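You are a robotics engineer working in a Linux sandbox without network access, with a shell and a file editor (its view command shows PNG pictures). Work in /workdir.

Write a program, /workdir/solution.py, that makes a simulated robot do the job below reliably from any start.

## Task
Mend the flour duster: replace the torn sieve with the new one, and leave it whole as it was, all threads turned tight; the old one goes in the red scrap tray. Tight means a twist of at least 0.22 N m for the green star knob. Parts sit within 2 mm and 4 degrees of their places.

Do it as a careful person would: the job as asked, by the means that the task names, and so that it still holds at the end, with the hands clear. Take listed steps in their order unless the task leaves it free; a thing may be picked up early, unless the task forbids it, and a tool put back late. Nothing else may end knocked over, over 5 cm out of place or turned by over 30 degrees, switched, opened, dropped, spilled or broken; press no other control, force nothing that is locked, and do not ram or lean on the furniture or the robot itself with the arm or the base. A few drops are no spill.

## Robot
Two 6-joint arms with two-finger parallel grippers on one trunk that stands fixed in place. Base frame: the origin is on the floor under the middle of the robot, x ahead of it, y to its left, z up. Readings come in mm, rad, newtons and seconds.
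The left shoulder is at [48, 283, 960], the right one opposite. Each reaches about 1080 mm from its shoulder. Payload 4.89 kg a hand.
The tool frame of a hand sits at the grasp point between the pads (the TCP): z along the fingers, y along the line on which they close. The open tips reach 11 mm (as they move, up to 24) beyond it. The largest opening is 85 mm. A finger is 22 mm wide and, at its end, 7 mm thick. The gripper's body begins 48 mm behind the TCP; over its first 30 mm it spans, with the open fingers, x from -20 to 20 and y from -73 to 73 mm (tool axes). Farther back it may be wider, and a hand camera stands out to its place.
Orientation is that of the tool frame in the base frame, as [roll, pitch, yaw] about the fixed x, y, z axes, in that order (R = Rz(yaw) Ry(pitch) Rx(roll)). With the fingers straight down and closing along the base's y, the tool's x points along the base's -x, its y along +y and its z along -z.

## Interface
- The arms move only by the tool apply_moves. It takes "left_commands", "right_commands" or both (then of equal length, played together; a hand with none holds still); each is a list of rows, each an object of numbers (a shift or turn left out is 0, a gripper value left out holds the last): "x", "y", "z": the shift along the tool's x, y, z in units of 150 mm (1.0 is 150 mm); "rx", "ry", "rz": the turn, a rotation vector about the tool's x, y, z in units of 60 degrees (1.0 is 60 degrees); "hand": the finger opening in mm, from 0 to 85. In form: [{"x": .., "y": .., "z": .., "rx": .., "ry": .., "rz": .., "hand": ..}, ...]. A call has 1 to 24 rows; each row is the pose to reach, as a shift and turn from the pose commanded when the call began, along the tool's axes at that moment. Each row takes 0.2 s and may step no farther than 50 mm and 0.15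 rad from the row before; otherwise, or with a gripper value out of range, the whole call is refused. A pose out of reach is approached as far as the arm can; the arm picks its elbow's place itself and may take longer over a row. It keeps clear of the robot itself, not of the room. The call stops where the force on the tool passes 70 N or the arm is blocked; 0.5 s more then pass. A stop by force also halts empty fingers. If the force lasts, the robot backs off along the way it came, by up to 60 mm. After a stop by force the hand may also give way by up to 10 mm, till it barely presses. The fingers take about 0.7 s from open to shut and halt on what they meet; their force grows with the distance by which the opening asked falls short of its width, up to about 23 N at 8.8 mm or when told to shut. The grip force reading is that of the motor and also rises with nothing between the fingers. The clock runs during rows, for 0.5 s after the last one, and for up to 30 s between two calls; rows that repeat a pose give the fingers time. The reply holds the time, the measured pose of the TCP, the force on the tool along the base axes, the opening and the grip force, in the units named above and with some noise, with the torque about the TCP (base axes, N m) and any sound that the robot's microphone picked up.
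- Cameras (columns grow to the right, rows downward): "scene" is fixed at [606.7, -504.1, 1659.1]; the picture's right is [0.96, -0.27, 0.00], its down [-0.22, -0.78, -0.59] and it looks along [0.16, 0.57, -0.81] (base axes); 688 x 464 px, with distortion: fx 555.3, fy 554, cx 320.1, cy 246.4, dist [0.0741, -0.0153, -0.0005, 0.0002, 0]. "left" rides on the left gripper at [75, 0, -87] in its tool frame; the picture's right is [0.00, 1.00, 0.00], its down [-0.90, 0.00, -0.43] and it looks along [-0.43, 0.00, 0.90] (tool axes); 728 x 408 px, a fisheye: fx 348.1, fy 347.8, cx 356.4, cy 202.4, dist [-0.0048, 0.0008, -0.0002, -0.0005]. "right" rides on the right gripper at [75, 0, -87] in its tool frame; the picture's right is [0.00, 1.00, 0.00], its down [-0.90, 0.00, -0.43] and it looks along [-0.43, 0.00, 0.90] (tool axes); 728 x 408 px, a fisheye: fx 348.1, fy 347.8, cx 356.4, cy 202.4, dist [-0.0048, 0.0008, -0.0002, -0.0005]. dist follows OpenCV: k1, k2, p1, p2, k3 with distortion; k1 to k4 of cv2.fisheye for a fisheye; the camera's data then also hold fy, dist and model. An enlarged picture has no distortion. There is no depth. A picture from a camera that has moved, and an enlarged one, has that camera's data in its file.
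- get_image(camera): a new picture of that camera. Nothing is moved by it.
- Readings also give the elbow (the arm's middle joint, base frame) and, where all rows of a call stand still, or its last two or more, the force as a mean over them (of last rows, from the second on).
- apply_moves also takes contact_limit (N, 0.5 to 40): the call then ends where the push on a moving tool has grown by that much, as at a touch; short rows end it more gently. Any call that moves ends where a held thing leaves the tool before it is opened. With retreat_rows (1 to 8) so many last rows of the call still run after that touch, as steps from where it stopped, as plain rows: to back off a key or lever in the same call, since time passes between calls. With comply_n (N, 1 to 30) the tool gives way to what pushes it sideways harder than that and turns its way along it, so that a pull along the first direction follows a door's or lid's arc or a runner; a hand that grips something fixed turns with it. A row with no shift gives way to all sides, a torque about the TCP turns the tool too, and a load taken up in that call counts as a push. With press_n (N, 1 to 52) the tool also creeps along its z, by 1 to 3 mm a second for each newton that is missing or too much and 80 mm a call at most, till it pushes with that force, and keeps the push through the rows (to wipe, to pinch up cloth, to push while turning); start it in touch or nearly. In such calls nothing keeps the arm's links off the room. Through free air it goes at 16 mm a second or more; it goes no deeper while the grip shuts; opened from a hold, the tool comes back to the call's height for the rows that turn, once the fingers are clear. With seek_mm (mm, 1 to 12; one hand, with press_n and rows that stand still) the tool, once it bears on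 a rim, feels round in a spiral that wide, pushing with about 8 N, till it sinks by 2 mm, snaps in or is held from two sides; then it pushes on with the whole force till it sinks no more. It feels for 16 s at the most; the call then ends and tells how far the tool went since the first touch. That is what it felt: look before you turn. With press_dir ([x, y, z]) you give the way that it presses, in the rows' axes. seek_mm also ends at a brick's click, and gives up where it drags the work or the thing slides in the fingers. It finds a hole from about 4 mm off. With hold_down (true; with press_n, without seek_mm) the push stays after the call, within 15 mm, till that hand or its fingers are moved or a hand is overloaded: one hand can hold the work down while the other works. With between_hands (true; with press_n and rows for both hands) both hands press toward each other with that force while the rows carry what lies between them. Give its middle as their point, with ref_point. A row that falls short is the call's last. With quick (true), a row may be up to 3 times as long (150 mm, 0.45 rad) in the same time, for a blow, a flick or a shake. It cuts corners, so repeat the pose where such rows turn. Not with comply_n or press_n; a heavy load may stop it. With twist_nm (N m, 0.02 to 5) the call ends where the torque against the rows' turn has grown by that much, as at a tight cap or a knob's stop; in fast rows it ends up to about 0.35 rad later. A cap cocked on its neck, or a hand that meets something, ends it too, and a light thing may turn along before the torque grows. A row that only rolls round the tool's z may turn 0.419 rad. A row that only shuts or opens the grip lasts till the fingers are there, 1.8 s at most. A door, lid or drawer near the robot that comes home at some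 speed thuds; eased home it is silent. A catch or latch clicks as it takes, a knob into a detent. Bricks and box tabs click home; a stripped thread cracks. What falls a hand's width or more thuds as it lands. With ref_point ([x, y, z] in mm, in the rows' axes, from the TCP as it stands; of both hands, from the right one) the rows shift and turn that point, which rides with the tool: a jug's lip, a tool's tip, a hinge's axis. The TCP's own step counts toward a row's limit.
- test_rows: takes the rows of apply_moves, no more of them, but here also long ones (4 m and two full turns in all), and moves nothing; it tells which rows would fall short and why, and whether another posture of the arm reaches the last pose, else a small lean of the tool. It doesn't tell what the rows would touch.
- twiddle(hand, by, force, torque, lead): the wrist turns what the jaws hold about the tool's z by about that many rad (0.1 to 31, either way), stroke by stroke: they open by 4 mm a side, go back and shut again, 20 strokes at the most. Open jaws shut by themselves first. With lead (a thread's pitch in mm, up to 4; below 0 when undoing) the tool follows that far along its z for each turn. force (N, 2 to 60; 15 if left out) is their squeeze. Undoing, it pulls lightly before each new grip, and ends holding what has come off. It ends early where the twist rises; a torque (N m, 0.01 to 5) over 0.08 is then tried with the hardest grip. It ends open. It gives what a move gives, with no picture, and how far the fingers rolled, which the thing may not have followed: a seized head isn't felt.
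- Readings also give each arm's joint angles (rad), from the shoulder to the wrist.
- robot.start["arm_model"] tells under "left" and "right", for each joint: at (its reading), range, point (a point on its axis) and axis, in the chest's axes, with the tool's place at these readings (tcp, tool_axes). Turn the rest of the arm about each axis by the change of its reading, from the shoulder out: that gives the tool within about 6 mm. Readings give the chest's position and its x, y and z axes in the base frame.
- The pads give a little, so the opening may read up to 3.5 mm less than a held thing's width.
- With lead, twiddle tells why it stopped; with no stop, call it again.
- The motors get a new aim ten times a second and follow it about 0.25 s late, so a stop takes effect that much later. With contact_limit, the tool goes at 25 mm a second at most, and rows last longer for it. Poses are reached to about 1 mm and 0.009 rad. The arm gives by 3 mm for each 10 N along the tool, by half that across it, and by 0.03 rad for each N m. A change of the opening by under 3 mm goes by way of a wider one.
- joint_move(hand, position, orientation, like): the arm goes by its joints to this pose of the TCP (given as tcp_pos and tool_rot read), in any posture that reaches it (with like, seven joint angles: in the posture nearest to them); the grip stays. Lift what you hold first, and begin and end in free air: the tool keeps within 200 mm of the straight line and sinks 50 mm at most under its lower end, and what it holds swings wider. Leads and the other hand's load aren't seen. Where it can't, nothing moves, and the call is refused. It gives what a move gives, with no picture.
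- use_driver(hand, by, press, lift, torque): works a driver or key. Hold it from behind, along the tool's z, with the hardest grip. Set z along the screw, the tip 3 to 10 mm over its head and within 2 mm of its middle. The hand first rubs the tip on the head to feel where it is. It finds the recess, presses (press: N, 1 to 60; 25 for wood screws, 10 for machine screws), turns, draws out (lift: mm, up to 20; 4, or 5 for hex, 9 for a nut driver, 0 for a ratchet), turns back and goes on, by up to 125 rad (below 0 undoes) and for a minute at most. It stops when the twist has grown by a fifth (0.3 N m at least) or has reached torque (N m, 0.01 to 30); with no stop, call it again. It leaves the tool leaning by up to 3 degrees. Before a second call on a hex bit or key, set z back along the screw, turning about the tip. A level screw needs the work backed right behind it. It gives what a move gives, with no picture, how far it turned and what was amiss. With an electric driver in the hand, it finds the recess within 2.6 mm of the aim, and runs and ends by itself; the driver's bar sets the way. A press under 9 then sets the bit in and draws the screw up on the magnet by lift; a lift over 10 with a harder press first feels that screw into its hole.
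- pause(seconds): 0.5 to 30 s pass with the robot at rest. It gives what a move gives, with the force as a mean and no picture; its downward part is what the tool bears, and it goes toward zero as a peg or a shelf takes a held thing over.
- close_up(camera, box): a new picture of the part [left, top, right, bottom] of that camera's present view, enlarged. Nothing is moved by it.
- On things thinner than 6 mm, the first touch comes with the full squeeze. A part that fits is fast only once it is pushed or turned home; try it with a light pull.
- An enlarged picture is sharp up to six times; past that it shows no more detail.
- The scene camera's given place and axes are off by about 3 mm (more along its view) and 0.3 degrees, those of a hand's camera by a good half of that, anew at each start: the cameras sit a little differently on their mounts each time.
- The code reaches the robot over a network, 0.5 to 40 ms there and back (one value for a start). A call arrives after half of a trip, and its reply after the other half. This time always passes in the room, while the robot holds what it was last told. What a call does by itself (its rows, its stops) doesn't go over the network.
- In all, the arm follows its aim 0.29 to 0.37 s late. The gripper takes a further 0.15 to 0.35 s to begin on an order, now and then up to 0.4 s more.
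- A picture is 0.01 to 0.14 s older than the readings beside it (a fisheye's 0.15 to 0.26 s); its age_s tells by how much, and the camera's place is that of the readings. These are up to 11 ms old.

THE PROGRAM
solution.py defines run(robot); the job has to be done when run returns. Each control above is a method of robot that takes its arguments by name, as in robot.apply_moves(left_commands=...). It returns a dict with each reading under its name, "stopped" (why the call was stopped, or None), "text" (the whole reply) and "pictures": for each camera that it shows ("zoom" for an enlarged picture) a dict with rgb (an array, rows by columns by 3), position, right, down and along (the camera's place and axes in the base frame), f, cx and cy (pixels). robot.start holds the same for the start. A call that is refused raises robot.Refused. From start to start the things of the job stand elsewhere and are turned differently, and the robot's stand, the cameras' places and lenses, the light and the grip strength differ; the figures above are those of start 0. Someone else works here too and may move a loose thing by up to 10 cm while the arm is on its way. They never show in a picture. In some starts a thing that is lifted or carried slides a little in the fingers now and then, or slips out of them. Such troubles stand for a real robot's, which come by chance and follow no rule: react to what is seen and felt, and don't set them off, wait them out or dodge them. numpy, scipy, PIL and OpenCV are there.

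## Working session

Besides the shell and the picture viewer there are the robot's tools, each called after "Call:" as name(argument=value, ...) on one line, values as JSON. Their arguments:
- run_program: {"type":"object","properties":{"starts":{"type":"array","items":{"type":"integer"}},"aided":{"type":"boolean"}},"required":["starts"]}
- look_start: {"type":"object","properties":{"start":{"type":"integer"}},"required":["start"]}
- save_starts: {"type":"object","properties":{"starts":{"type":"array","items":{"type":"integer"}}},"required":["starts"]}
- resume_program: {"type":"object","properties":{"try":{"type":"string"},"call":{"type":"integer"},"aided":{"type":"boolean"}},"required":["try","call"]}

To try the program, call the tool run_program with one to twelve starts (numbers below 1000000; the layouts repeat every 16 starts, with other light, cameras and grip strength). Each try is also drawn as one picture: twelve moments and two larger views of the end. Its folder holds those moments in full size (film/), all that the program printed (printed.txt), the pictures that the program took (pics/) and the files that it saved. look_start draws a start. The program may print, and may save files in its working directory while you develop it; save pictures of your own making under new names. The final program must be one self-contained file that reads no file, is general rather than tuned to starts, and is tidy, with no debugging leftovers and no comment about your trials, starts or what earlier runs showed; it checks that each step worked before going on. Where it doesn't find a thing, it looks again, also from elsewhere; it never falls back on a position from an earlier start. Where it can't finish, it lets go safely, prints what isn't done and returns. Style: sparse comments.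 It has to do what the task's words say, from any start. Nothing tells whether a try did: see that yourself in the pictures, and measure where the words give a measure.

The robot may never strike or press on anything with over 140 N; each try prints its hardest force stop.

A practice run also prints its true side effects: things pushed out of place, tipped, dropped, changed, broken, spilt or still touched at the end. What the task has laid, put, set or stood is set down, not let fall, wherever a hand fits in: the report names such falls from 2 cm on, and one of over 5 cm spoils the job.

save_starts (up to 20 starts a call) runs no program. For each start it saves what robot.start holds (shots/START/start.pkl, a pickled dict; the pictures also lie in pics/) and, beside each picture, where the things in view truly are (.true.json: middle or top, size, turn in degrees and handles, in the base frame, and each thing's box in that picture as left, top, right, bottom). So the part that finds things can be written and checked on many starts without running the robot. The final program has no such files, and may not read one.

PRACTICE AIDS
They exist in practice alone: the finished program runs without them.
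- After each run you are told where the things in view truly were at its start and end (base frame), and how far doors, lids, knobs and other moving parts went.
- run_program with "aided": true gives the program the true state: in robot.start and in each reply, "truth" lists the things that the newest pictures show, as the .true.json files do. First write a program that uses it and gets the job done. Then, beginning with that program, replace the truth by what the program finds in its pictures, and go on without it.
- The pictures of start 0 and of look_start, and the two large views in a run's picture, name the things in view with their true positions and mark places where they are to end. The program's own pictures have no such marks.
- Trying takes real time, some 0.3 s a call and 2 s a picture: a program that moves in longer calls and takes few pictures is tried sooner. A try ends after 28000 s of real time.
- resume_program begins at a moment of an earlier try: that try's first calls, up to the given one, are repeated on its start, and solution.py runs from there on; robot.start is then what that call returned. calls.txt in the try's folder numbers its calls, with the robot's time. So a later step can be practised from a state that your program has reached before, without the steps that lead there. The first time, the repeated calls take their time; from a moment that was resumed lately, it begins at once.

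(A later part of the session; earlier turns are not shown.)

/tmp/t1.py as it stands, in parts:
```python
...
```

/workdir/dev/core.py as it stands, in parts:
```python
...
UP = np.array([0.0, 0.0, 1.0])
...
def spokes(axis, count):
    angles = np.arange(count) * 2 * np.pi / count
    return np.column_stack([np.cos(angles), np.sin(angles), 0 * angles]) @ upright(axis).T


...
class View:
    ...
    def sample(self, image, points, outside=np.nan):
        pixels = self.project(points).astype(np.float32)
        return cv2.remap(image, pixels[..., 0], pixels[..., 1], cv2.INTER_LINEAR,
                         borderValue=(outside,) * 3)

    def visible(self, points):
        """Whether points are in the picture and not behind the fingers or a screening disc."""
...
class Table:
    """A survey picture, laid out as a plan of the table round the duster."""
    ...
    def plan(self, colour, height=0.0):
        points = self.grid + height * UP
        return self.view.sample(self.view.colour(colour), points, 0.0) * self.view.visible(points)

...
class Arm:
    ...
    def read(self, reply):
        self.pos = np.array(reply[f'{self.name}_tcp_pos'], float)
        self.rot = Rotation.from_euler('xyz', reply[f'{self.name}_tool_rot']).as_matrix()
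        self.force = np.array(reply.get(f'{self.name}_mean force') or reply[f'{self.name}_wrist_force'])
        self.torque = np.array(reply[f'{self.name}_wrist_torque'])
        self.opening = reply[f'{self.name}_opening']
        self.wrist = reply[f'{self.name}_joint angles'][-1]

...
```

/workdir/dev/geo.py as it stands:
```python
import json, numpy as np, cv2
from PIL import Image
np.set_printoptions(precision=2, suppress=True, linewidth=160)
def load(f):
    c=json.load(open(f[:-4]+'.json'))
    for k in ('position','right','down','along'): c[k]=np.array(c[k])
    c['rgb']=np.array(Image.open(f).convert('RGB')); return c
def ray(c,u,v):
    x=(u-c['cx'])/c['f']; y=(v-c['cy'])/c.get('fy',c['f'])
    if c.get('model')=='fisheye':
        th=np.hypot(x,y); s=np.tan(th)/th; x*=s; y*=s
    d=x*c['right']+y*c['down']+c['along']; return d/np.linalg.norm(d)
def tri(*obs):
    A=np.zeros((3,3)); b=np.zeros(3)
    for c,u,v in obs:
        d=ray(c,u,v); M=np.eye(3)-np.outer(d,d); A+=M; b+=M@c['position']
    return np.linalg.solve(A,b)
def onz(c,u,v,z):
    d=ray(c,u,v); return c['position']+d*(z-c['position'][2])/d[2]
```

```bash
            dbg('rotor yaw', yaw)
        if tilt > 0.25:
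            self.set_down(arm, self.parking(part))
            return None
        self.lift_clear(arm)
        over = (POST_TOP + 8) * UP
        aside = np.array([0, 112 * np.sign(foot[1] - self.base[1] + 0.5), 0])
        arm.move(*arm.held.pose(self.base + over + aside, yaw))
        view = arm.close_up(self.base + 115 * UP, 72)
        view.screens = [(arm.held.place() + 10 * UP, part.radius + 4)]
        base = self.sight_duster(view, under)
        if base is None:
            raise Mishap('the duster is not where it was')
        if norm(base - self.base) > 1.5:
            self.base = base
        arm.move(*arm.held.pose(self.base + over, yaw))
        if self.gauge(arm) > 1.0:
            raise Mishap(f'the {part.name} has slid in the fingers')
        return yaw

    def choose(self, arms, points, limit):
        """The arm that reaches all its points with the least lean, and that lean."""
        for tilt in np.arange(0, limit + 0.01, 0.05):
            for arm in arms:
                if arm.reaches(np.array(points(arm)), tilt).all():
                    return arm, tilt
        raise Mishap('no arm reaches that far')

    def recover(self):
        """Sets down what is still held, opens the fingers and lifts the hand."""
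        arm = self.active
        self.outlook += 1
        arm.rest()
        if arm.held and abs(arm.opening - arm.held.part.width) < 5:
            try:
                self.set_down(arm, self.parking(arm.held.part, [arm]))
            except Mishap as mishap:
                print(f'Trouble: {mishap}')
        if arm.held and abs(arm.opening - arm.held.part.width) < 5:
            arm.feel(self.base[2] + 10, step=5)
        arm.held = None
        arm.fingers(min(max(arm.opening + 16, 40), 85))
        self.clear(arm)

    # The knob's thread

    def regrip_knob(self, wrist):
        """Opens, rolls the wrist to about this angle by whole lobes and shuts on the knob again."""
        arm, lobe = self.left, 2 * np.pi / 7
        grip = self.base + (KNOB.seat + KNOB.grip + 4) * UP
        if arm.opening < 52:
            arm.fingers(56)
        arm.roll(lobe * np.round((arm.wrist - wrist) / lobe), grip[2])
        arm.servo(grip, orient(heading(-arm.aim[1][:, 0])), tolerance=1.0)
        arm.fingers(0)
        if abs(arm.opening - KNOB.width) > 3:
            raise Mishap('the fingers missed the knob')

    def unscrew(self):
        arm = self.left
        self.survey()
        spot = self.parking(KNOB)
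        view, _ = self.inspect(KNOB)
        green = view.sample(view.colour('green'), self.base + 156 * UP + 14 * spokes(UP, 24)[None], 0.0)
        if green.mean() < 0.5:
            return True
        arm.move(arm.aim[0], hand=56)
        arm.servo(self.base + (KNOB.seat + KNOB.grip + 26) * UP, tolerance=1.0)
        if arm.feel(self.base[2] + KNOB.seat + KNOB.grip + 4, step=5):
            raise Mishap('the fingers met something above the knob')
        for _ in range(14):
            self.regrip_knob(-STROKE / 2)
            stop = arm.roll(-STROKE, arm.aim[0][2] + STROKE * LEAD)
            if stop:
                raise Mishap(f'the knob does not turn: {stop}')
            height = arm.pos[2]
            pos, rot = arm.aim
            arm.play([(pos + 3.5 * UP, rot)] * 4)
            dbg('pull', arm.pos[2] - height, arm.force, arm.opening, arm.pos - self.base)
            if arm.pos[2] - height > 1.8 and arm.force[2] > -1.5 and not arm.feel(height + 16, limit=4, step=2):
                arm.roll(arm.wrist)
                foot = self.base + (KNOB.seat + 8 + arm.pos[2] - height) * UP
                arm.held = Held(KNOB, arm, Fit(foot, UP, 1.0))
                self.set_down(arm, spot)
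                return True
        raise Mishap('the knob does not come off its thread')

    def screw_on(self):
        arm = self.left
        if self.bring_over(KNOB, COVER) is None:
            return False
        self.slide_on(arm, 0.0, KNOB.seat + 8)
        arm.roll(arm.wrist + STROKE / 2, press_n=4)
        arm.held = None
        for stroke in range(14):
            self.regrip_knob(STROKE / 2)
            if stroke == 0:
                stop = arm.roll(STROKE, press_n=4, twist_nm=0.13)
            else:
                stop = arm.roll(STROKE, arm.aim[0][2] - STROKE * LEAD, twist_nm=0.13)
            dbg('stroke', stroke, stop, arm.wrist, arm.torque, arm.force, arm.pos - self.base)
            if stop:
                break
        else:
            raise Mishap('the knob does not take on its thread')
        self.regrip_knob(0.0)
        for _ in range(10):
            arm.roll(0.07)
            dbg('tighten', arm.wrist, arm.torque, arm.opening)
            if abs(arm.torque[2]) > TIGHT:
                break
        arm.fingers(56)
        return self.inspect(KNOB)[1]

    # The other parts

    def take_off(self, part):
        self.survey()
        spot = self.parking(part)
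        view, seated = self.inspect(part)
        if not seated:
            if self.survey().find(part) is None:
                raise Mishap(f'the {part.name} is not to be seen')
            return True
        seat = self.base + part.seat * UP
        if part is ROTOR:
            self.rotor_angle = view.rotor_angle(seat)
            dbg('rotor angle', np.degrees(self.rotor_angle))
        self.left.fingers(part.width + 20)
        self.grasp(self.left, part, seat, 0.0, 0.0)
        self.set_down(self.left, spot)
        return True

    def scrap(self):
        table = self.survey()
        floor, along = table.tray()
        foot = table.find(TORN)
        if foot is not None and np.all(np.abs([(foot - floor) @ along, np.cross(along, foot - floor)[2]]) < [40, 18]):
            return True
        on_post = foot is None
        if on_post:
            if not self.inspect(TORN)[1]:
                raise Mishap('the torn sieve is not to be seen')
            foot = self.base + TORN.seat * UP
        source = foot + (125 if on_post else 95) * UP

        def goal(arm):
            return floor + along * np.clip((arm.shoulder - floor) @ along, -18, 18)

        arms = [self.left, self.right]
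        try:
            arm, tilt = self.choose(arms, lambda arm: [source, goal(arm) + 80 * UP], 0.45)
            spot = goal(arm)
        except Mishap:
            finisher, _ = self.choose(arms, lambda arm: [goal(arm) + 80 * UP], 0.45)
            arm, tilt = self.choose(arms, lambda _: [source], 0.45)
            spot = self.parking(TORN, [arm, finisher])
        dbg('scrap', arm.name, tilt, spot)
        if on_post:
            yaw = heading(foot - arm.shoulder) if tilt else 0.0
            pos, rot = self.grip_pose(TORN, foot, yaw, tilt)
            self.use(arm).move(pos + 100 * UP, rot, hand=TORN.width + 20)
            self.grasp(arm, TORN, foot, yaw, tilt)
        else:
            self.pick_up(arm, TORN, foot, tilt)
        self.set_down(arm, spot)
        return False

    def put_on(self, part, under):
        arm = self.left
        yaw = self.bring_over(part, under)
        if yaw is None:
            return False
        self.slide_on(arm, yaw, part.seat)
        self.release(arm)
        return self.inspect(part)[1]

    def persist(self, step, *arguments):
        """Repeats a step till it reports that its goal is reached."""
        for _ in range(ATTEMPTS):
            try:
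                if step(*arguments):
                    self.outlook = 0
                    return True
            except Mishap as mishap:
                print(f'Trouble: {mishap}')
                self.recover()
        return False


def run(robot):
    job = Job(robot)
    steps = [('find the duster', job.find_duster),
             ('unscrew the knob', job.unscrew),
             ('take the cover off', job.take_off, COVER),
             ('take the rotor out', job.take_off, ROTOR),
             ('put the torn sieve in the tray', job.scrap),
             ('put the new sieve in', job.put_on, NEW, None),
             ('put the rotor back', job.put_on, ROTOR, NEW),
             ('put the cover back', job.put_on, COVER, ROTOR),
             ('screw the knob on tight', job.screw_on)]
    while steps and job.persist(*steps[0][1:]):
        dbg('DONE', steps[0][0])
        steps.pop(0)
    job.wide_view(170)
    print('Not done: ' + '; '.join(step[0] for step in steps) if steps else 'The duster is mended.')
E
cat > dev/dbg.py <<'E'


# ---- development wrapper ----
import pickle, time, traceback
np.set_printoptions(precision=2, suppress=True, linewidth=200)
_S = dict(n=0, t=0.0, log=None, rec=[], fits=[], truth={})
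def _fmt(a):
    if isinstance(a, (float, np.floating)): return '%.3f' % a
    if isinstance(a, Fit): return 'Fit(%s %s %.2f)' % (a.foot, a.axis, a.support)
    return str(a)
def dbg(*a):
    if _S['log']: print('[%d %.0f]' % (_S['n'], _S['t']), *map(_fmt, a), file=_S['log'], flush=True)
_print = print
def print(*a, **k):
    if 'file' not in k: dbg('PRINT', *a)
    _print(*a, **k)
class _Proxy:
    def __init__(s, robot): s._r = robot; s.start = robot.start; s.Refused = robot.Refused
    def __getattr__(s, name):
        f = getattr(s._r, name)
        def call(**k):
            r = f(**k); _S['n'] += 1; _S['t'] = r.get('t', _S['t'])
            slim = {a: b for a, b in r.items() if a != 'pictures'}
            slim['pictures'] = {c: {a: b for a, b in p.items() if a != 'rgb'} for c, p in (r.get('pictures') or {}).items()}
            _S['rec'].append((_S['n'], name, k, slim))
            if name not in ('get_image', 'close_up'):
                extra = [l for l in r['text'].split('\n') if not l.startswith(('t:', 'left_', 'right_', 'chest', 'left joints', 'right joints'))]
                extra = [l for l in extra if 'force on the tool changed' not in l]
                if extra: dbg('   >>', name, extra)
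            for t in r.get('truth') or []:
                old = _S['truth'].get(t['name']); new = {a: b for a, b in t.items() if a in ('centre', 'top', 'yaw', 'tilt', 'foot_top_z')}
                if old != new: dbg('      truth', t['name'], *new.values())
                _S['truth'][t['name']] = new
            return r
        return call
_vi = View.__init__
def _init(self, picture, arm):
    _vi(self, picture, arm); self.n = _S['n']
    _S['fits'].append(('view', _S['n'], arm.name, arm.pos, arm.rot, arm.opening, arm.camera_fix))
View.__init__ = _init
_vf = View.fit
def _fit(self, *a, **k):
    r = _vf(self, *a, **k); _S['fits'].append(('fit', self.n, a, k, tuple(r), list(self.screens))); return r
View.fit = _fit
_run = run
def run(robot):
    _S['log'] = open('log.txt', 'w'); t0 = time.time()
    try: (globals().get('experiment') or _run)(_Proxy(robot))
    except Exception:
        dbg(traceback.format_exc()); _print(traceback.format_exc()[-600:])
    dbg('real time', time.time() - t0)
    pickle.dump(dict(rec=_S['rec'], fits=_S['fits']), open('rec.pkl', 'wb'))
E
cat > dev/build.py <<'E'
import sys,re
core=open('/workdir/dev/core.py').read()
if sys.argv[1]=='dev':
    out=core+open('/workdir/dev/dbg.py').read()+''.join(open(f).read() for f in sys.argv[2:])
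else:
    out=re.sub(r'^ *dbg\(.*\n','',core,flags=re.M)
compile(out,'solution.py','exec'); open('/workdir/solution.py','w').write(out)
E
python dev/build.py dev && cat > /tmp/t1.py <<'E'
import sys,pickle,types,time; sys.path.insert(0,'/workdir'); sys.path.insert(0,'/workdir/dev')
import solution as S, numpy as np, cv2
from solution import *
from geo import load
S._S['log']=sys.stdout
M=np.array([[0,-.9,-.43],[1,0,0],[0,-.43,.9]]); st=pickle.load(open('/workdir/shots/0/start.pkl','rb'))
p=st['pictures']['left']; R0=Rotation.from_euler('xyz',st['left_tool_rot']).as_matrix()
M=R0.T@np.column_stack([p['right'],p['down'],p['along']]); m=R0.T@(p['position']-st['left_tcp_pos'])
def mk(c,op):
    R=turn(rotvec(np.column_stack([c['right'],c['down'],c['along']])@M.T))
    return View(c,types.SimpleNamespace(pos=c['position']-R@m,rot=R,opening=op,camera_fix=np.zeros(6),name='left'))
if __name__=='__main__':
  ims=[]
  for s in [1,2,3,5,7,9,11,12]:
    o=pickle.load(open(f'/workdir/runs/016_start{s}/cal.pkl','rb')); T=o['truth']
    k=np.array(T['green star knob']['centre']); base=np.r_[k[:2],750]
    v=mk(o['s1'],85); v2=mk(o['s2'],85)
    px,d=v.knob_pixel(); rays=np.column_stack([v.ray(px),-v2.ray(v2.knob_pixel()[0])]); L=np.linalg.lstsq(rays,v2.pos-v.pos,rcond=None)[0]
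    print(s,'rough',v.pos+rays[:,0]*L[0]-148*UP-base,d/L[0], 'new',T['new sieve']['centre'],'tray',T['red scrap tray']['top'])
    t0=time.time(); t=Table(v,base); t.tray()
    for p in (NEW,TORN,KNOB,COVER,ROTOR): t.find(p)
    arm=types.SimpleNamespace(shoulder=np.array([60,420,960.])); arm.reaches=lambda a,b: Arm.reaches(arm,a,b)
    print(t.free_spot(COVER,base+[70,200,0],[arm]),time.time()-t0)
    im=v.sample(v.rgb,t.grid,0); im[~v.visible(t.grid)]//=3
    mat=t.plan('mat')>.5; wood=t.plan('wood')>.5
    im2=im.copy(); im2[mat]=(0,255,0); im2[wood]=(255,0,255)
    ims.append(np.hstack([im,im2]))
    rings = raised(KNOB.rings, KNOB.seat) + raised(COVER.rings[2:], COVER.seat)
    t0=time.time(); print([ '%s %.2f'%(f.foot-base,f.support) for f in (mk(c[0],85).fit(rings,base+[4,-5,5],span=12,depth=12) for c in o['cal'])],time.time()-t0)
  cv2.imwrite('/tmp/m1.png',np.vstack([ims[i] for i in (0,1,3,5,7)])[...,::-1])
E
python /tmp/t1.py
```

```text
[0 0] PRINT 1 rough [-2.24 -0.47 -2.7 ] 0.965 new [705.0, -219.0, 759.0] tray [920.0, -190.0, 753.0]
1 rough [-2.24 -0.47 -2.7 ] 0.9649254115791379 new [705.0, -219.0, 759.0] tray [920.0, -190.0, 753.0]
[0 0] tray [ 922. -196.] [186. 138.]
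[0 0] find new sieve [ 703. -221.  750.] 0.908
[0 0] find torn sieve [735.  15. 750.] 0.103
[0 0] find knob [1099.   33.  750.] 0.942
[0 0] find cover [601. -15. 750.] 0.415
[0 0] find rotor [739. 623. 750.] 0.989
[0 0] PRINT [891. 297. 750.] 7.063
[891. 297. 750.] 7.062913417816162
[0 0] PRINT ['[-1.4   0.34  1.85] 0.98', '[ 0.14 -0.43  2.55] 0.97', '[-1.94 -1.57  2.07] 0.90', '[-1.08  0.62  2.32] 0.95', '[0.8  1.51 1.86] 0.98', '[-1.42  0.33  2.17] 0.98'] 0.707
['[-1.4   0.34  1.85] 0.98', '[ 0.14 -0.43  2.55] 0.97', '[-1.94 -1.57  2.07] 0.90', '[-1.08  0.62  2.32] 0.95', '[0.8  1.51 1.86] 0.98', '[-1.42  0.33  2.17] 0.98'] 0.7074220180511475
[0 0] PRINT 2 rough [-2.04 -1.43 -2.92] 0.954 new [672.0, -56.0, 759.0] tray [878.0, -131.0, 753.0]
2 rough [-2.04 -1.43 -2.92] 0.9535274302522564 new [672.0, -56.0, 759.0] tray [878.0, -131.0, 753.0]
[0 0] tray [ 880. -134.] [184. 140.]
[0 0] find new sieve [670. -56. 750.] 0.929
[0 0] find torn sieve [686. 234. 750.] 0.154
[0 0] find knob [ 446. -488.  750.] 0.000
[0 0] find cover [1054.  -74.  750.] 0.343
[0 0] find rotor [690. 666. 750.] 1.000
[0 0] PRINT [846. 352. 750.] 5.354
[846. 352. 750.] 5.353974103927612
[0 0] PRINT ['[-0.94 -1.44  2.4 ] 0.97', '[ 2.03 -1.55  2.87] 0.96', '[-0.11 -3.24  1.45] 0.92', '[-0.17 -0.14  2.71] 0.97', '[1.36 1.82 1.23] 0.97', '[-0.89 -1.24  1.88] 0.97'] 0.927
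['[-0.94 -1.44  2.4 ] 0.97', '[ 2.03 -1.55  2.87] 0.96', '[-0.11 -3.24  1.45] 0.92', '[-0.17 -0.14  2.71] 0.97', '[1.36 1.82 1.23] 0.97', '[-0.89 -1.24  1.88] 0.97'] 0.9272994995117188
[0 0] PRINT 3 rough [ 1.3   0.15 -4.61] 0.985 new [769.0, -178.0, 759.0] tray [925.0, -125.0, 753.0]
3 rough [ 1.3   0.15 -4.61] 0.9850062606843069 new [769.0, -178.0, 759.0] tray [925.0, -125.0, 753.0]
[0 0] tray [ 929. -127.] [182. 140.]
[0 0] find new sieve [ 769. -176.  750.] 0.847
[0 0] find torn sieve [ 709. -196.  750.] 0.170
[0 0] find knob [ 513. -522.  750.] 0.000
[0 0] find cover [ 859. -522.  750.] 0.630
[0 0] find rotor [1033.  396.  750.] 0.728
[0 0] PRINT [913. 318. 750.] 6.941
[913. 318. 750.] 6.941288709640503
[0 0] PRINT ['[ 0.83 -0.14  0.07] 0.97', '[ 0.46  1.97 -0.37] 0.96', '[1.22 1.03 0.01] 0.93', '[ 0.26  0.04 -0.21] 0.98', '[-1.75  0.09 -0.19] 0.97', '[ 0.79  0.36 -0.02] 0.98'] 0.645
['[ 0.83 -0.14  0.07] 0.97', '[ 0.46  1.97 -0.37] 0.96', '[1.22 1.03 0.01] 0.93', '[ 0.26  0.04 -0.21] 0.98', '[-1.75  0.09 -0.19] 0.97', '[ 0.79  0.36 -0.02] 0.98'] 0.6446752548217773
[0 0] PRINT 5 rough [-1.04 -1.27 -5.37] 0.956 new [766.0, 22.0, 759.0] tray [920.0, -56.0, 753.0]
5 rough [-1.04 -1.27 -5.37] 0.9557780905516171 new [766.0, 22.0, 759.0] tray [920.0, -56.0, 753.0]
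[0 0] tray [918.67 -58.1 ] [184.42 138.17]
[0 0] find new sieve [763.  23. 750.] 0.867
[0 0] find torn sieve [813. 107. 750.] 0.098
[0 0] find knob [1121.  153.  750.] 0.430
[0 0] find cover [599.  41. 750.] 0.401
[0 0] find rotor [605. 695. 750.] 0.793
[0 0] PRINT [915. 431. 750.] 6.024
[915. 431. 750.] 6.024395942687988
[0 0] PRINT ['[-0.52  0.38 -0.06] 0.99', '[-0.8  -1.13 -0.04] 0.96', '[-1.08 -0.29 -0.19] 0.92', '[-0.04  0.22  0.3 ] 0.98', '[ 0.23 -0.69 -0.1 ] 0.99', '[-0.6   0.31 -0.34] 0.96'] 0.505
['[-0.52  0.38 -0.06] 0.99', '[-0.8  -1.13 -0.04] 0.96', '[-1.08 -0.29 -0.19] 0.92', '[-0.04  0.22  0.3 ] 0.98', '[ 0.23 -0.69 -0.1 ] 0.99', '[-0.6   0.31 -0.34] 0.96'] 0.5047366619110107
[0 0] PRINT 7 rough [-1.48 -4.15 -3.23] 0.945 new [684.0, -187.0, 759.0] tray [877.0, -154.0, 753.0]
7 rough [-1.48 -4.15 -3.23] 0.9445043246452537 new [684.0, -187.0, 759.0] tray [877.0, -154.0, 753.0]
[0 0] tray [ 880. -164.] [186. 138.]
[0 0] find new sieve [ 683. -193.  750.] 0.926
[0 0] find torn sieve [ 775. -163.  750.] 0.077
[0 0] find knob [ 401. -487.  750.] 0.000
[0 0] find cover [845. 671. 750.] 0.367
[0 0] find rotor [659. 671. 750.] 0.991
[0 0] PRINT [801. 329. 750.] 4.385
[801. 329. 750.] 4.3854193687438965
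[0 0] PRINT ['[-0.31 -2.42  0.61] 0.97', '[1.97 0.02 0.71] 0.96', '[ 1.   -1.95  0.33] 0.83', '[-1.93 -1.37  0.85] 0.97', '[-1.73  1.04  0.66] 0.92', '[-0.46 -2.65  0.32] 0.97'] 0.554
['[-0.31 -2.42  0.61] 0.97', '[1.97 0.02 0.71] 0.96', '[ 1.   -1.95  0.33] 0.83', '[-1.93 -1.37  0.85] 0.97', '[-1.73  1.04  0.66] 0.92', '[-0.46 -2.65  0.32] 0.97'] 0.5541191101074219
[0 0] PRINT 9 rough [ 0.72 -1.35 -5.99] 0.966 new [670.0, 146.0, 759.0] tray [875.0, 25.0, 753.0]
9 rough [ 0.72 -1.35 -5.99] 0.9662552611492436 new [670.0, 146.0, 759.0] tray [875.0, 25.0, 753.0]
[0 0] tray [875.  23.] [184. 140.]
[0 0] find new sieve [669. 143. 750.] 0.821
[0 0] find torn sieve [835. 185. 750.] 0.150
[0 0] find knob [1073.   89.  750.] 0.895
[0 0] find cover [1055.  403.  750.] 0.277
[0 0] find rotor [501. 723. 750.] 0.693
[0 0] PRINT [885. 505. 750.] 4.344
[885. 505. 750.] 4.344322919845581
[0 0] PRINT ['[ 0.55 -1.42 -0.46] 0.97', '[ 0.21  0.72 -1.11] 0.98', '[ 1.17 -0.43 -0.27] 0.93', '[-1.5  -1.46 -0.87] 0.97', '[-2.35 -0.5  -0.47] 0.94', '[ 0.19 -1.66 -0.75] 0.96'] 0.622
['[ 0.55 -1.42 -0.46] 0.97', '[ 0.21  0.72 -1.11] 0.98', '[ 1.17 -0.43 -0.27] 0.93', '[-1.5  -1.46 -0.87] 0.97', '[-2.35 -0.5  -0.47] 0.94', '[ 0.19 -1.66 -0.75] 0.96'] 0.6218762397766113Traceback (most recent call last):
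  File "/tmp/t1.py", line 19, in <module>
    print(s,'rough',v.pos+rays[:,0]*L[0]-148*UP-base,d/L[0], 'new',T['new sieve']['centre'],'tray',T['red scrap tray']['top'])
                                                                                                   ~~~~~~~~~~~~~~~~~~~^^^^^^^
KeyError: 'top'
```

View /tmp/m1.png

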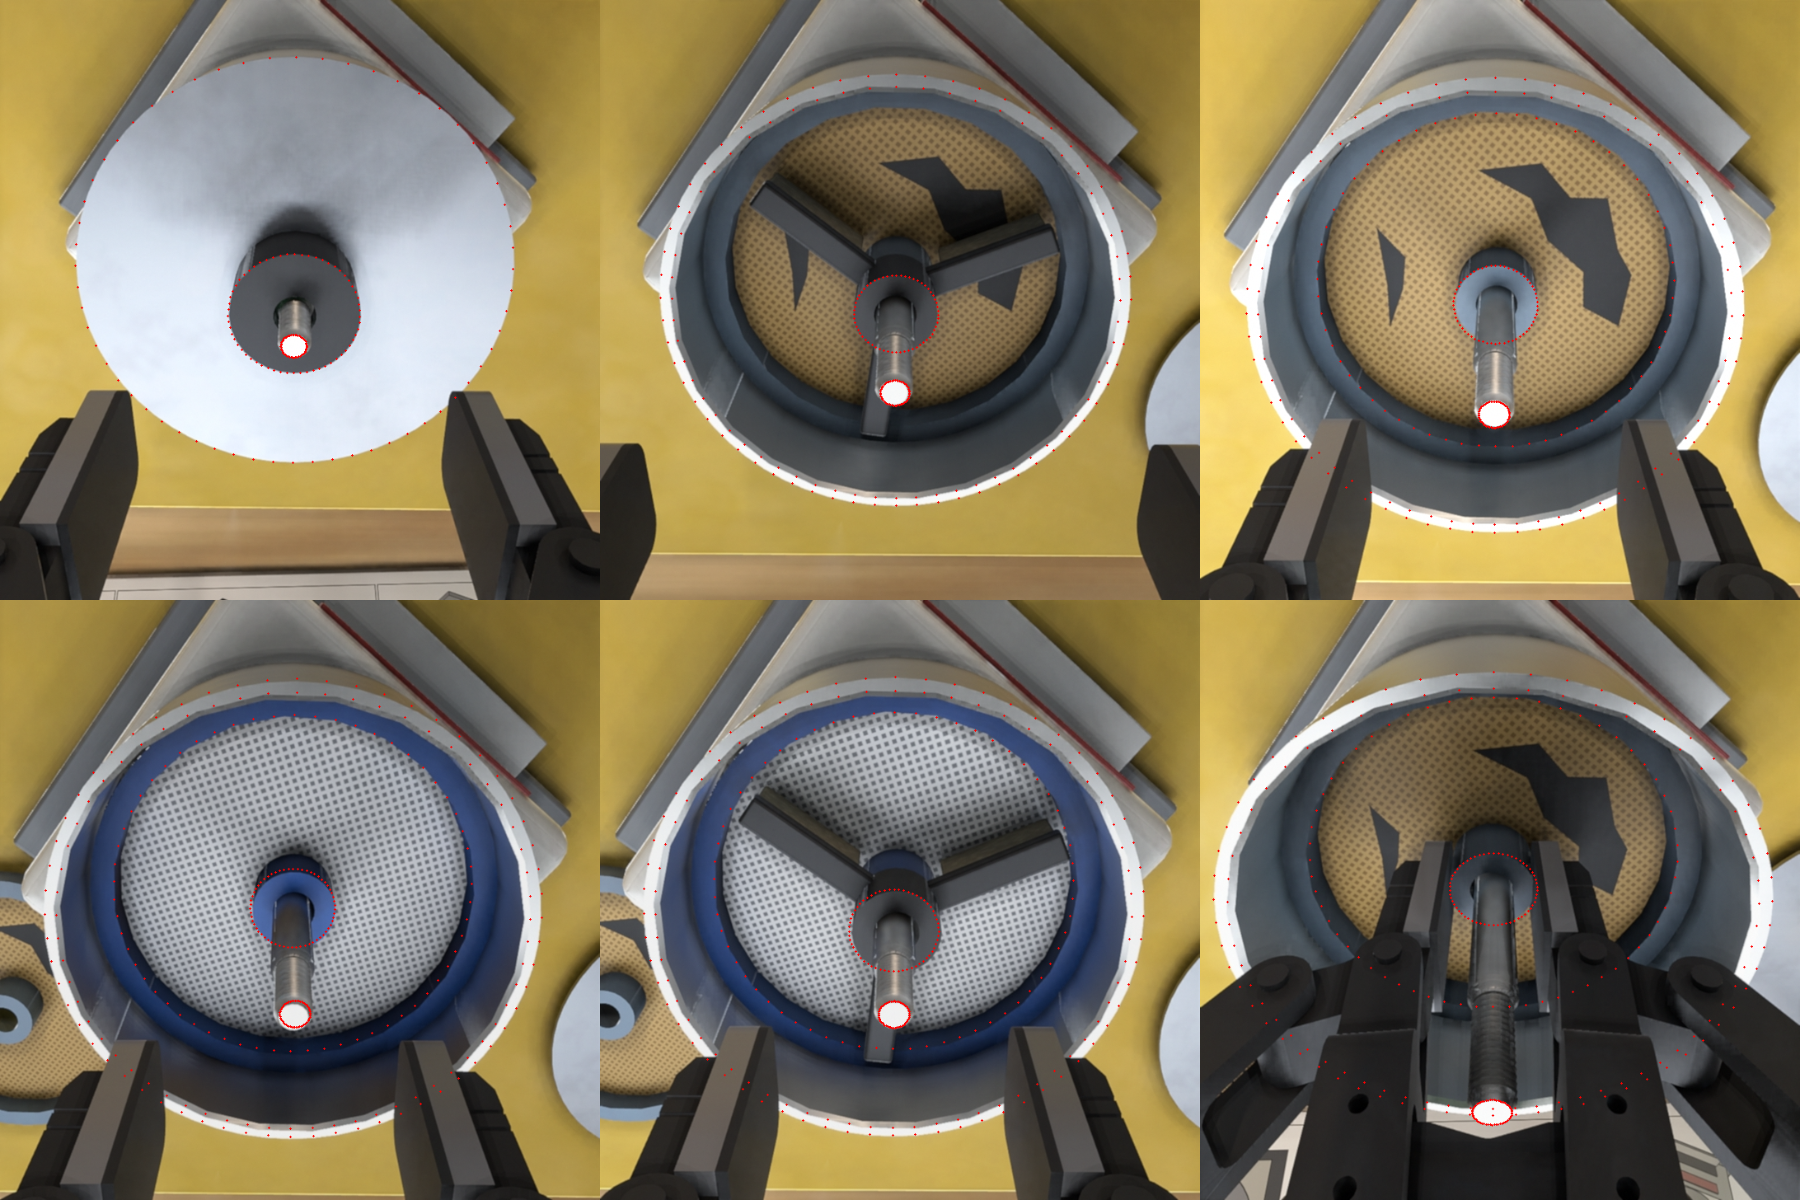

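```bash
cd /workdir && cat > /tmp/t2.py <<'E'
exec(open('/tmp/t1.py').read().split("if __name__")[0])
print=S._print
def stat(v,c,r0,r1,name):
    pts=(c+spokes(UP,60)[:,None]*np.linspace(r0,r1,6)[:,None]); ok=v.visible(pts)
    hsv=cv2.cvtColor(v.sample(v.rgb,pts,0),cv2.COLOR_RGB2HSV)[ok]
    return '%s %s'%(name,np.percentile(hsv,[10,50,90],axis=0).T.astype(int).tolist())
ims=[]
for s in [1,2,3,5,7,9,11,12]:
    o=pickle.load(open(f'/workdir/runs/016_start{s}/cal.pkl','rb')); T=o['truth']
    k=np.array(T['green star knob']['centre']); base=np.r_[k[:2],750]; v=mk(o['s1'],85)
    n=np.array(T['new sieve']['centre']); n[2]=750
    print(s,stat(v,n+12*UP,49.5,53.5,'blue'),stat(v,base+108*UP,42,57,'cov'),stat(v,base+[0,200,0],0,40,'mat'),stat(v,base+[0,440,-10],0,30,'wood'))
    if s==11: print(T['red scrap tray'])
    t=Table(v,base)
    im=v.sample(v.rgb,t.grid,0); im[~v.visible(t.grid)]//=3
    mat=t.plan('mat')>.5; wood=t.plan('wood')>.5
    im2=im.copy(); im2[mat]=(0,255,0); im2[wood]=(255,0,255); im2[t.plan('dark')>.5]=(0,255,255)
    ims.append(np.hstack([im,im2]))
cv2.imwrite('/tmp/m1.png',np.vstack([ims[i] for i in (0,1,5,6,7)])[...,::-1])
for r,n,c,r0,r1,nm,op in [(8,154,None,0,0,'',0)]: pass
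import glob
for f in ['runs/008_start0/pics/126_zoom.png','runs/008_start0/pics/154_zoom.png','runs/008_start0/pics/116_zoom.png']:
    im=cv2.cvtColor(cv2.imread(f),cv2.COLOR_BGR2HSV)
    pts={'126':[(355,350),(400,390),(270,290),(500,310),(300,600)],'154':[(200,300),(440,30),(680,300),(440,500),(440,150),(300,350),(400,300)],'116':[(580,320),(690,320),(640,320)]}[f.split('/')[-1][:3]]
    print(f,[im[y-2:y+3,x-2:x+3].mean((0,1)).round().tolist() for x,y in pts])
E
python /tmp/t2.py
```

```text
1 blue [[110, 110, 111], [114, 152, 187], [109, 157, 182]] cov [[71, 109, 113], [4, 9, 28], [190, 237, 239]] mat [[21, 22, 22], [135, 143, 151], [193, 196, 199]] wood [[16, 16, 17], [104, 110, 123], [167, 181, 189]]
2 blue [[107, 108, 110], [88, 131, 149], [205, 246, 253]] cov [[0, 0, 90], [0, 0, 3], [254, 255, 255]] mat [[26, 28, 28], [120, 125, 132], [254, 255, 255]] wood [[17, 17, 17], [91, 99, 115], [229, 247, 255]]
3 blue [[110, 111, 112], [98, 130, 146], [173, 202, 229]] cov [[24, 30, 90], [1, 3, 35], [229, 255, 255]] mat [[23, 23, 23], [123, 127, 133], [231, 235, 238]] wood [[16, 16, 17], [90, 99, 108], [193, 201, 216]]
5 blue [[109, 110, 110], [61, 114, 133], [186, 218, 230]] cov [[0, 90, 105], [0, 5, 42], [208, 255, 255]] mat [[23, 23, 24], [142, 147, 150], [232, 234, 236]] wood [[17, 17, 18], [107, 120, 125], [189, 193, 210]]
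7 blue [[109, 110, 111], [72, 144, 183], [83, 153, 228]] cov [[0, 0, 90], [0, 0, 8], [254, 255, 255]] mat [[24, 25, 25], [142, 146, 148], [254, 255, 255]] wood [[17, 17, 18], [97, 100, 108], [240, 255, 255]]
9 blue [[110, 110, 112], [49, 126, 144], [154, 200, 217]] cov [[71, 106, 109], [6, 16, 46], [193, 251, 255]] mat [[22, 22, 22], [142, 144, 149], [226, 228, 231]] wood [[16, 16, 17], [104, 107, 121], [193, 214, 217]]
11 blue [[110, 110, 110], [119, 148, 161], [182, 207, 219]] cov [[78, 107, 110], [11, 18, 32], [222, 249, 254]] mat [[23, 23, 23], [142, 145, 150], [216, 218, 221]] wood [[17, 17, 17], [96, 101, 114], [180, 193, 201]]
{'name': 'red scrap tray', 'centre': [881.0, -47.0, 762.0], 'size': [190.0, 145.0, 25.0], 'yaw': -90.0, 'tilt': 0, 'foot_top_z': [750.0, 775.0]}
12 blue [[106, 109, 110], [46, 110, 133], [170, 221, 243]] cov [[78, 98, 106], [11, 18, 43], [181, 253, 255]] mat [[24, 25, 25], [128, 132, 135], [229, 231, 233]] wood [[17, 18, 18], [88, 105, 111], [186, 194, 213]]
runs/008_start0/pics/126_zoom.png [[20.0, 82.0, 57.0], [111.0, 18.0, 109.0], [19.0, 32.0, 48.0], [19.0, 92.0, 136.0], [48.0, 1.0, 255.0]]
runs/008_start0/pics/154_zoom.png [[105.0, 57.0, 196.0], [105.0, 61.0, 166.0], [106.0, 61.0, 182.0], [105.0, 59.0, 203.0], [19.0, 111.0, 189.0], [19.0, 100.0, 197.0], [105.0, 60.0, 184.0]]
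runs/008_start0/pics/116_zoom.png [[107.0, 23.0, 231.0], [109.0, 26.0, 154.0], [110.0, 21.0, 86.0]]
```

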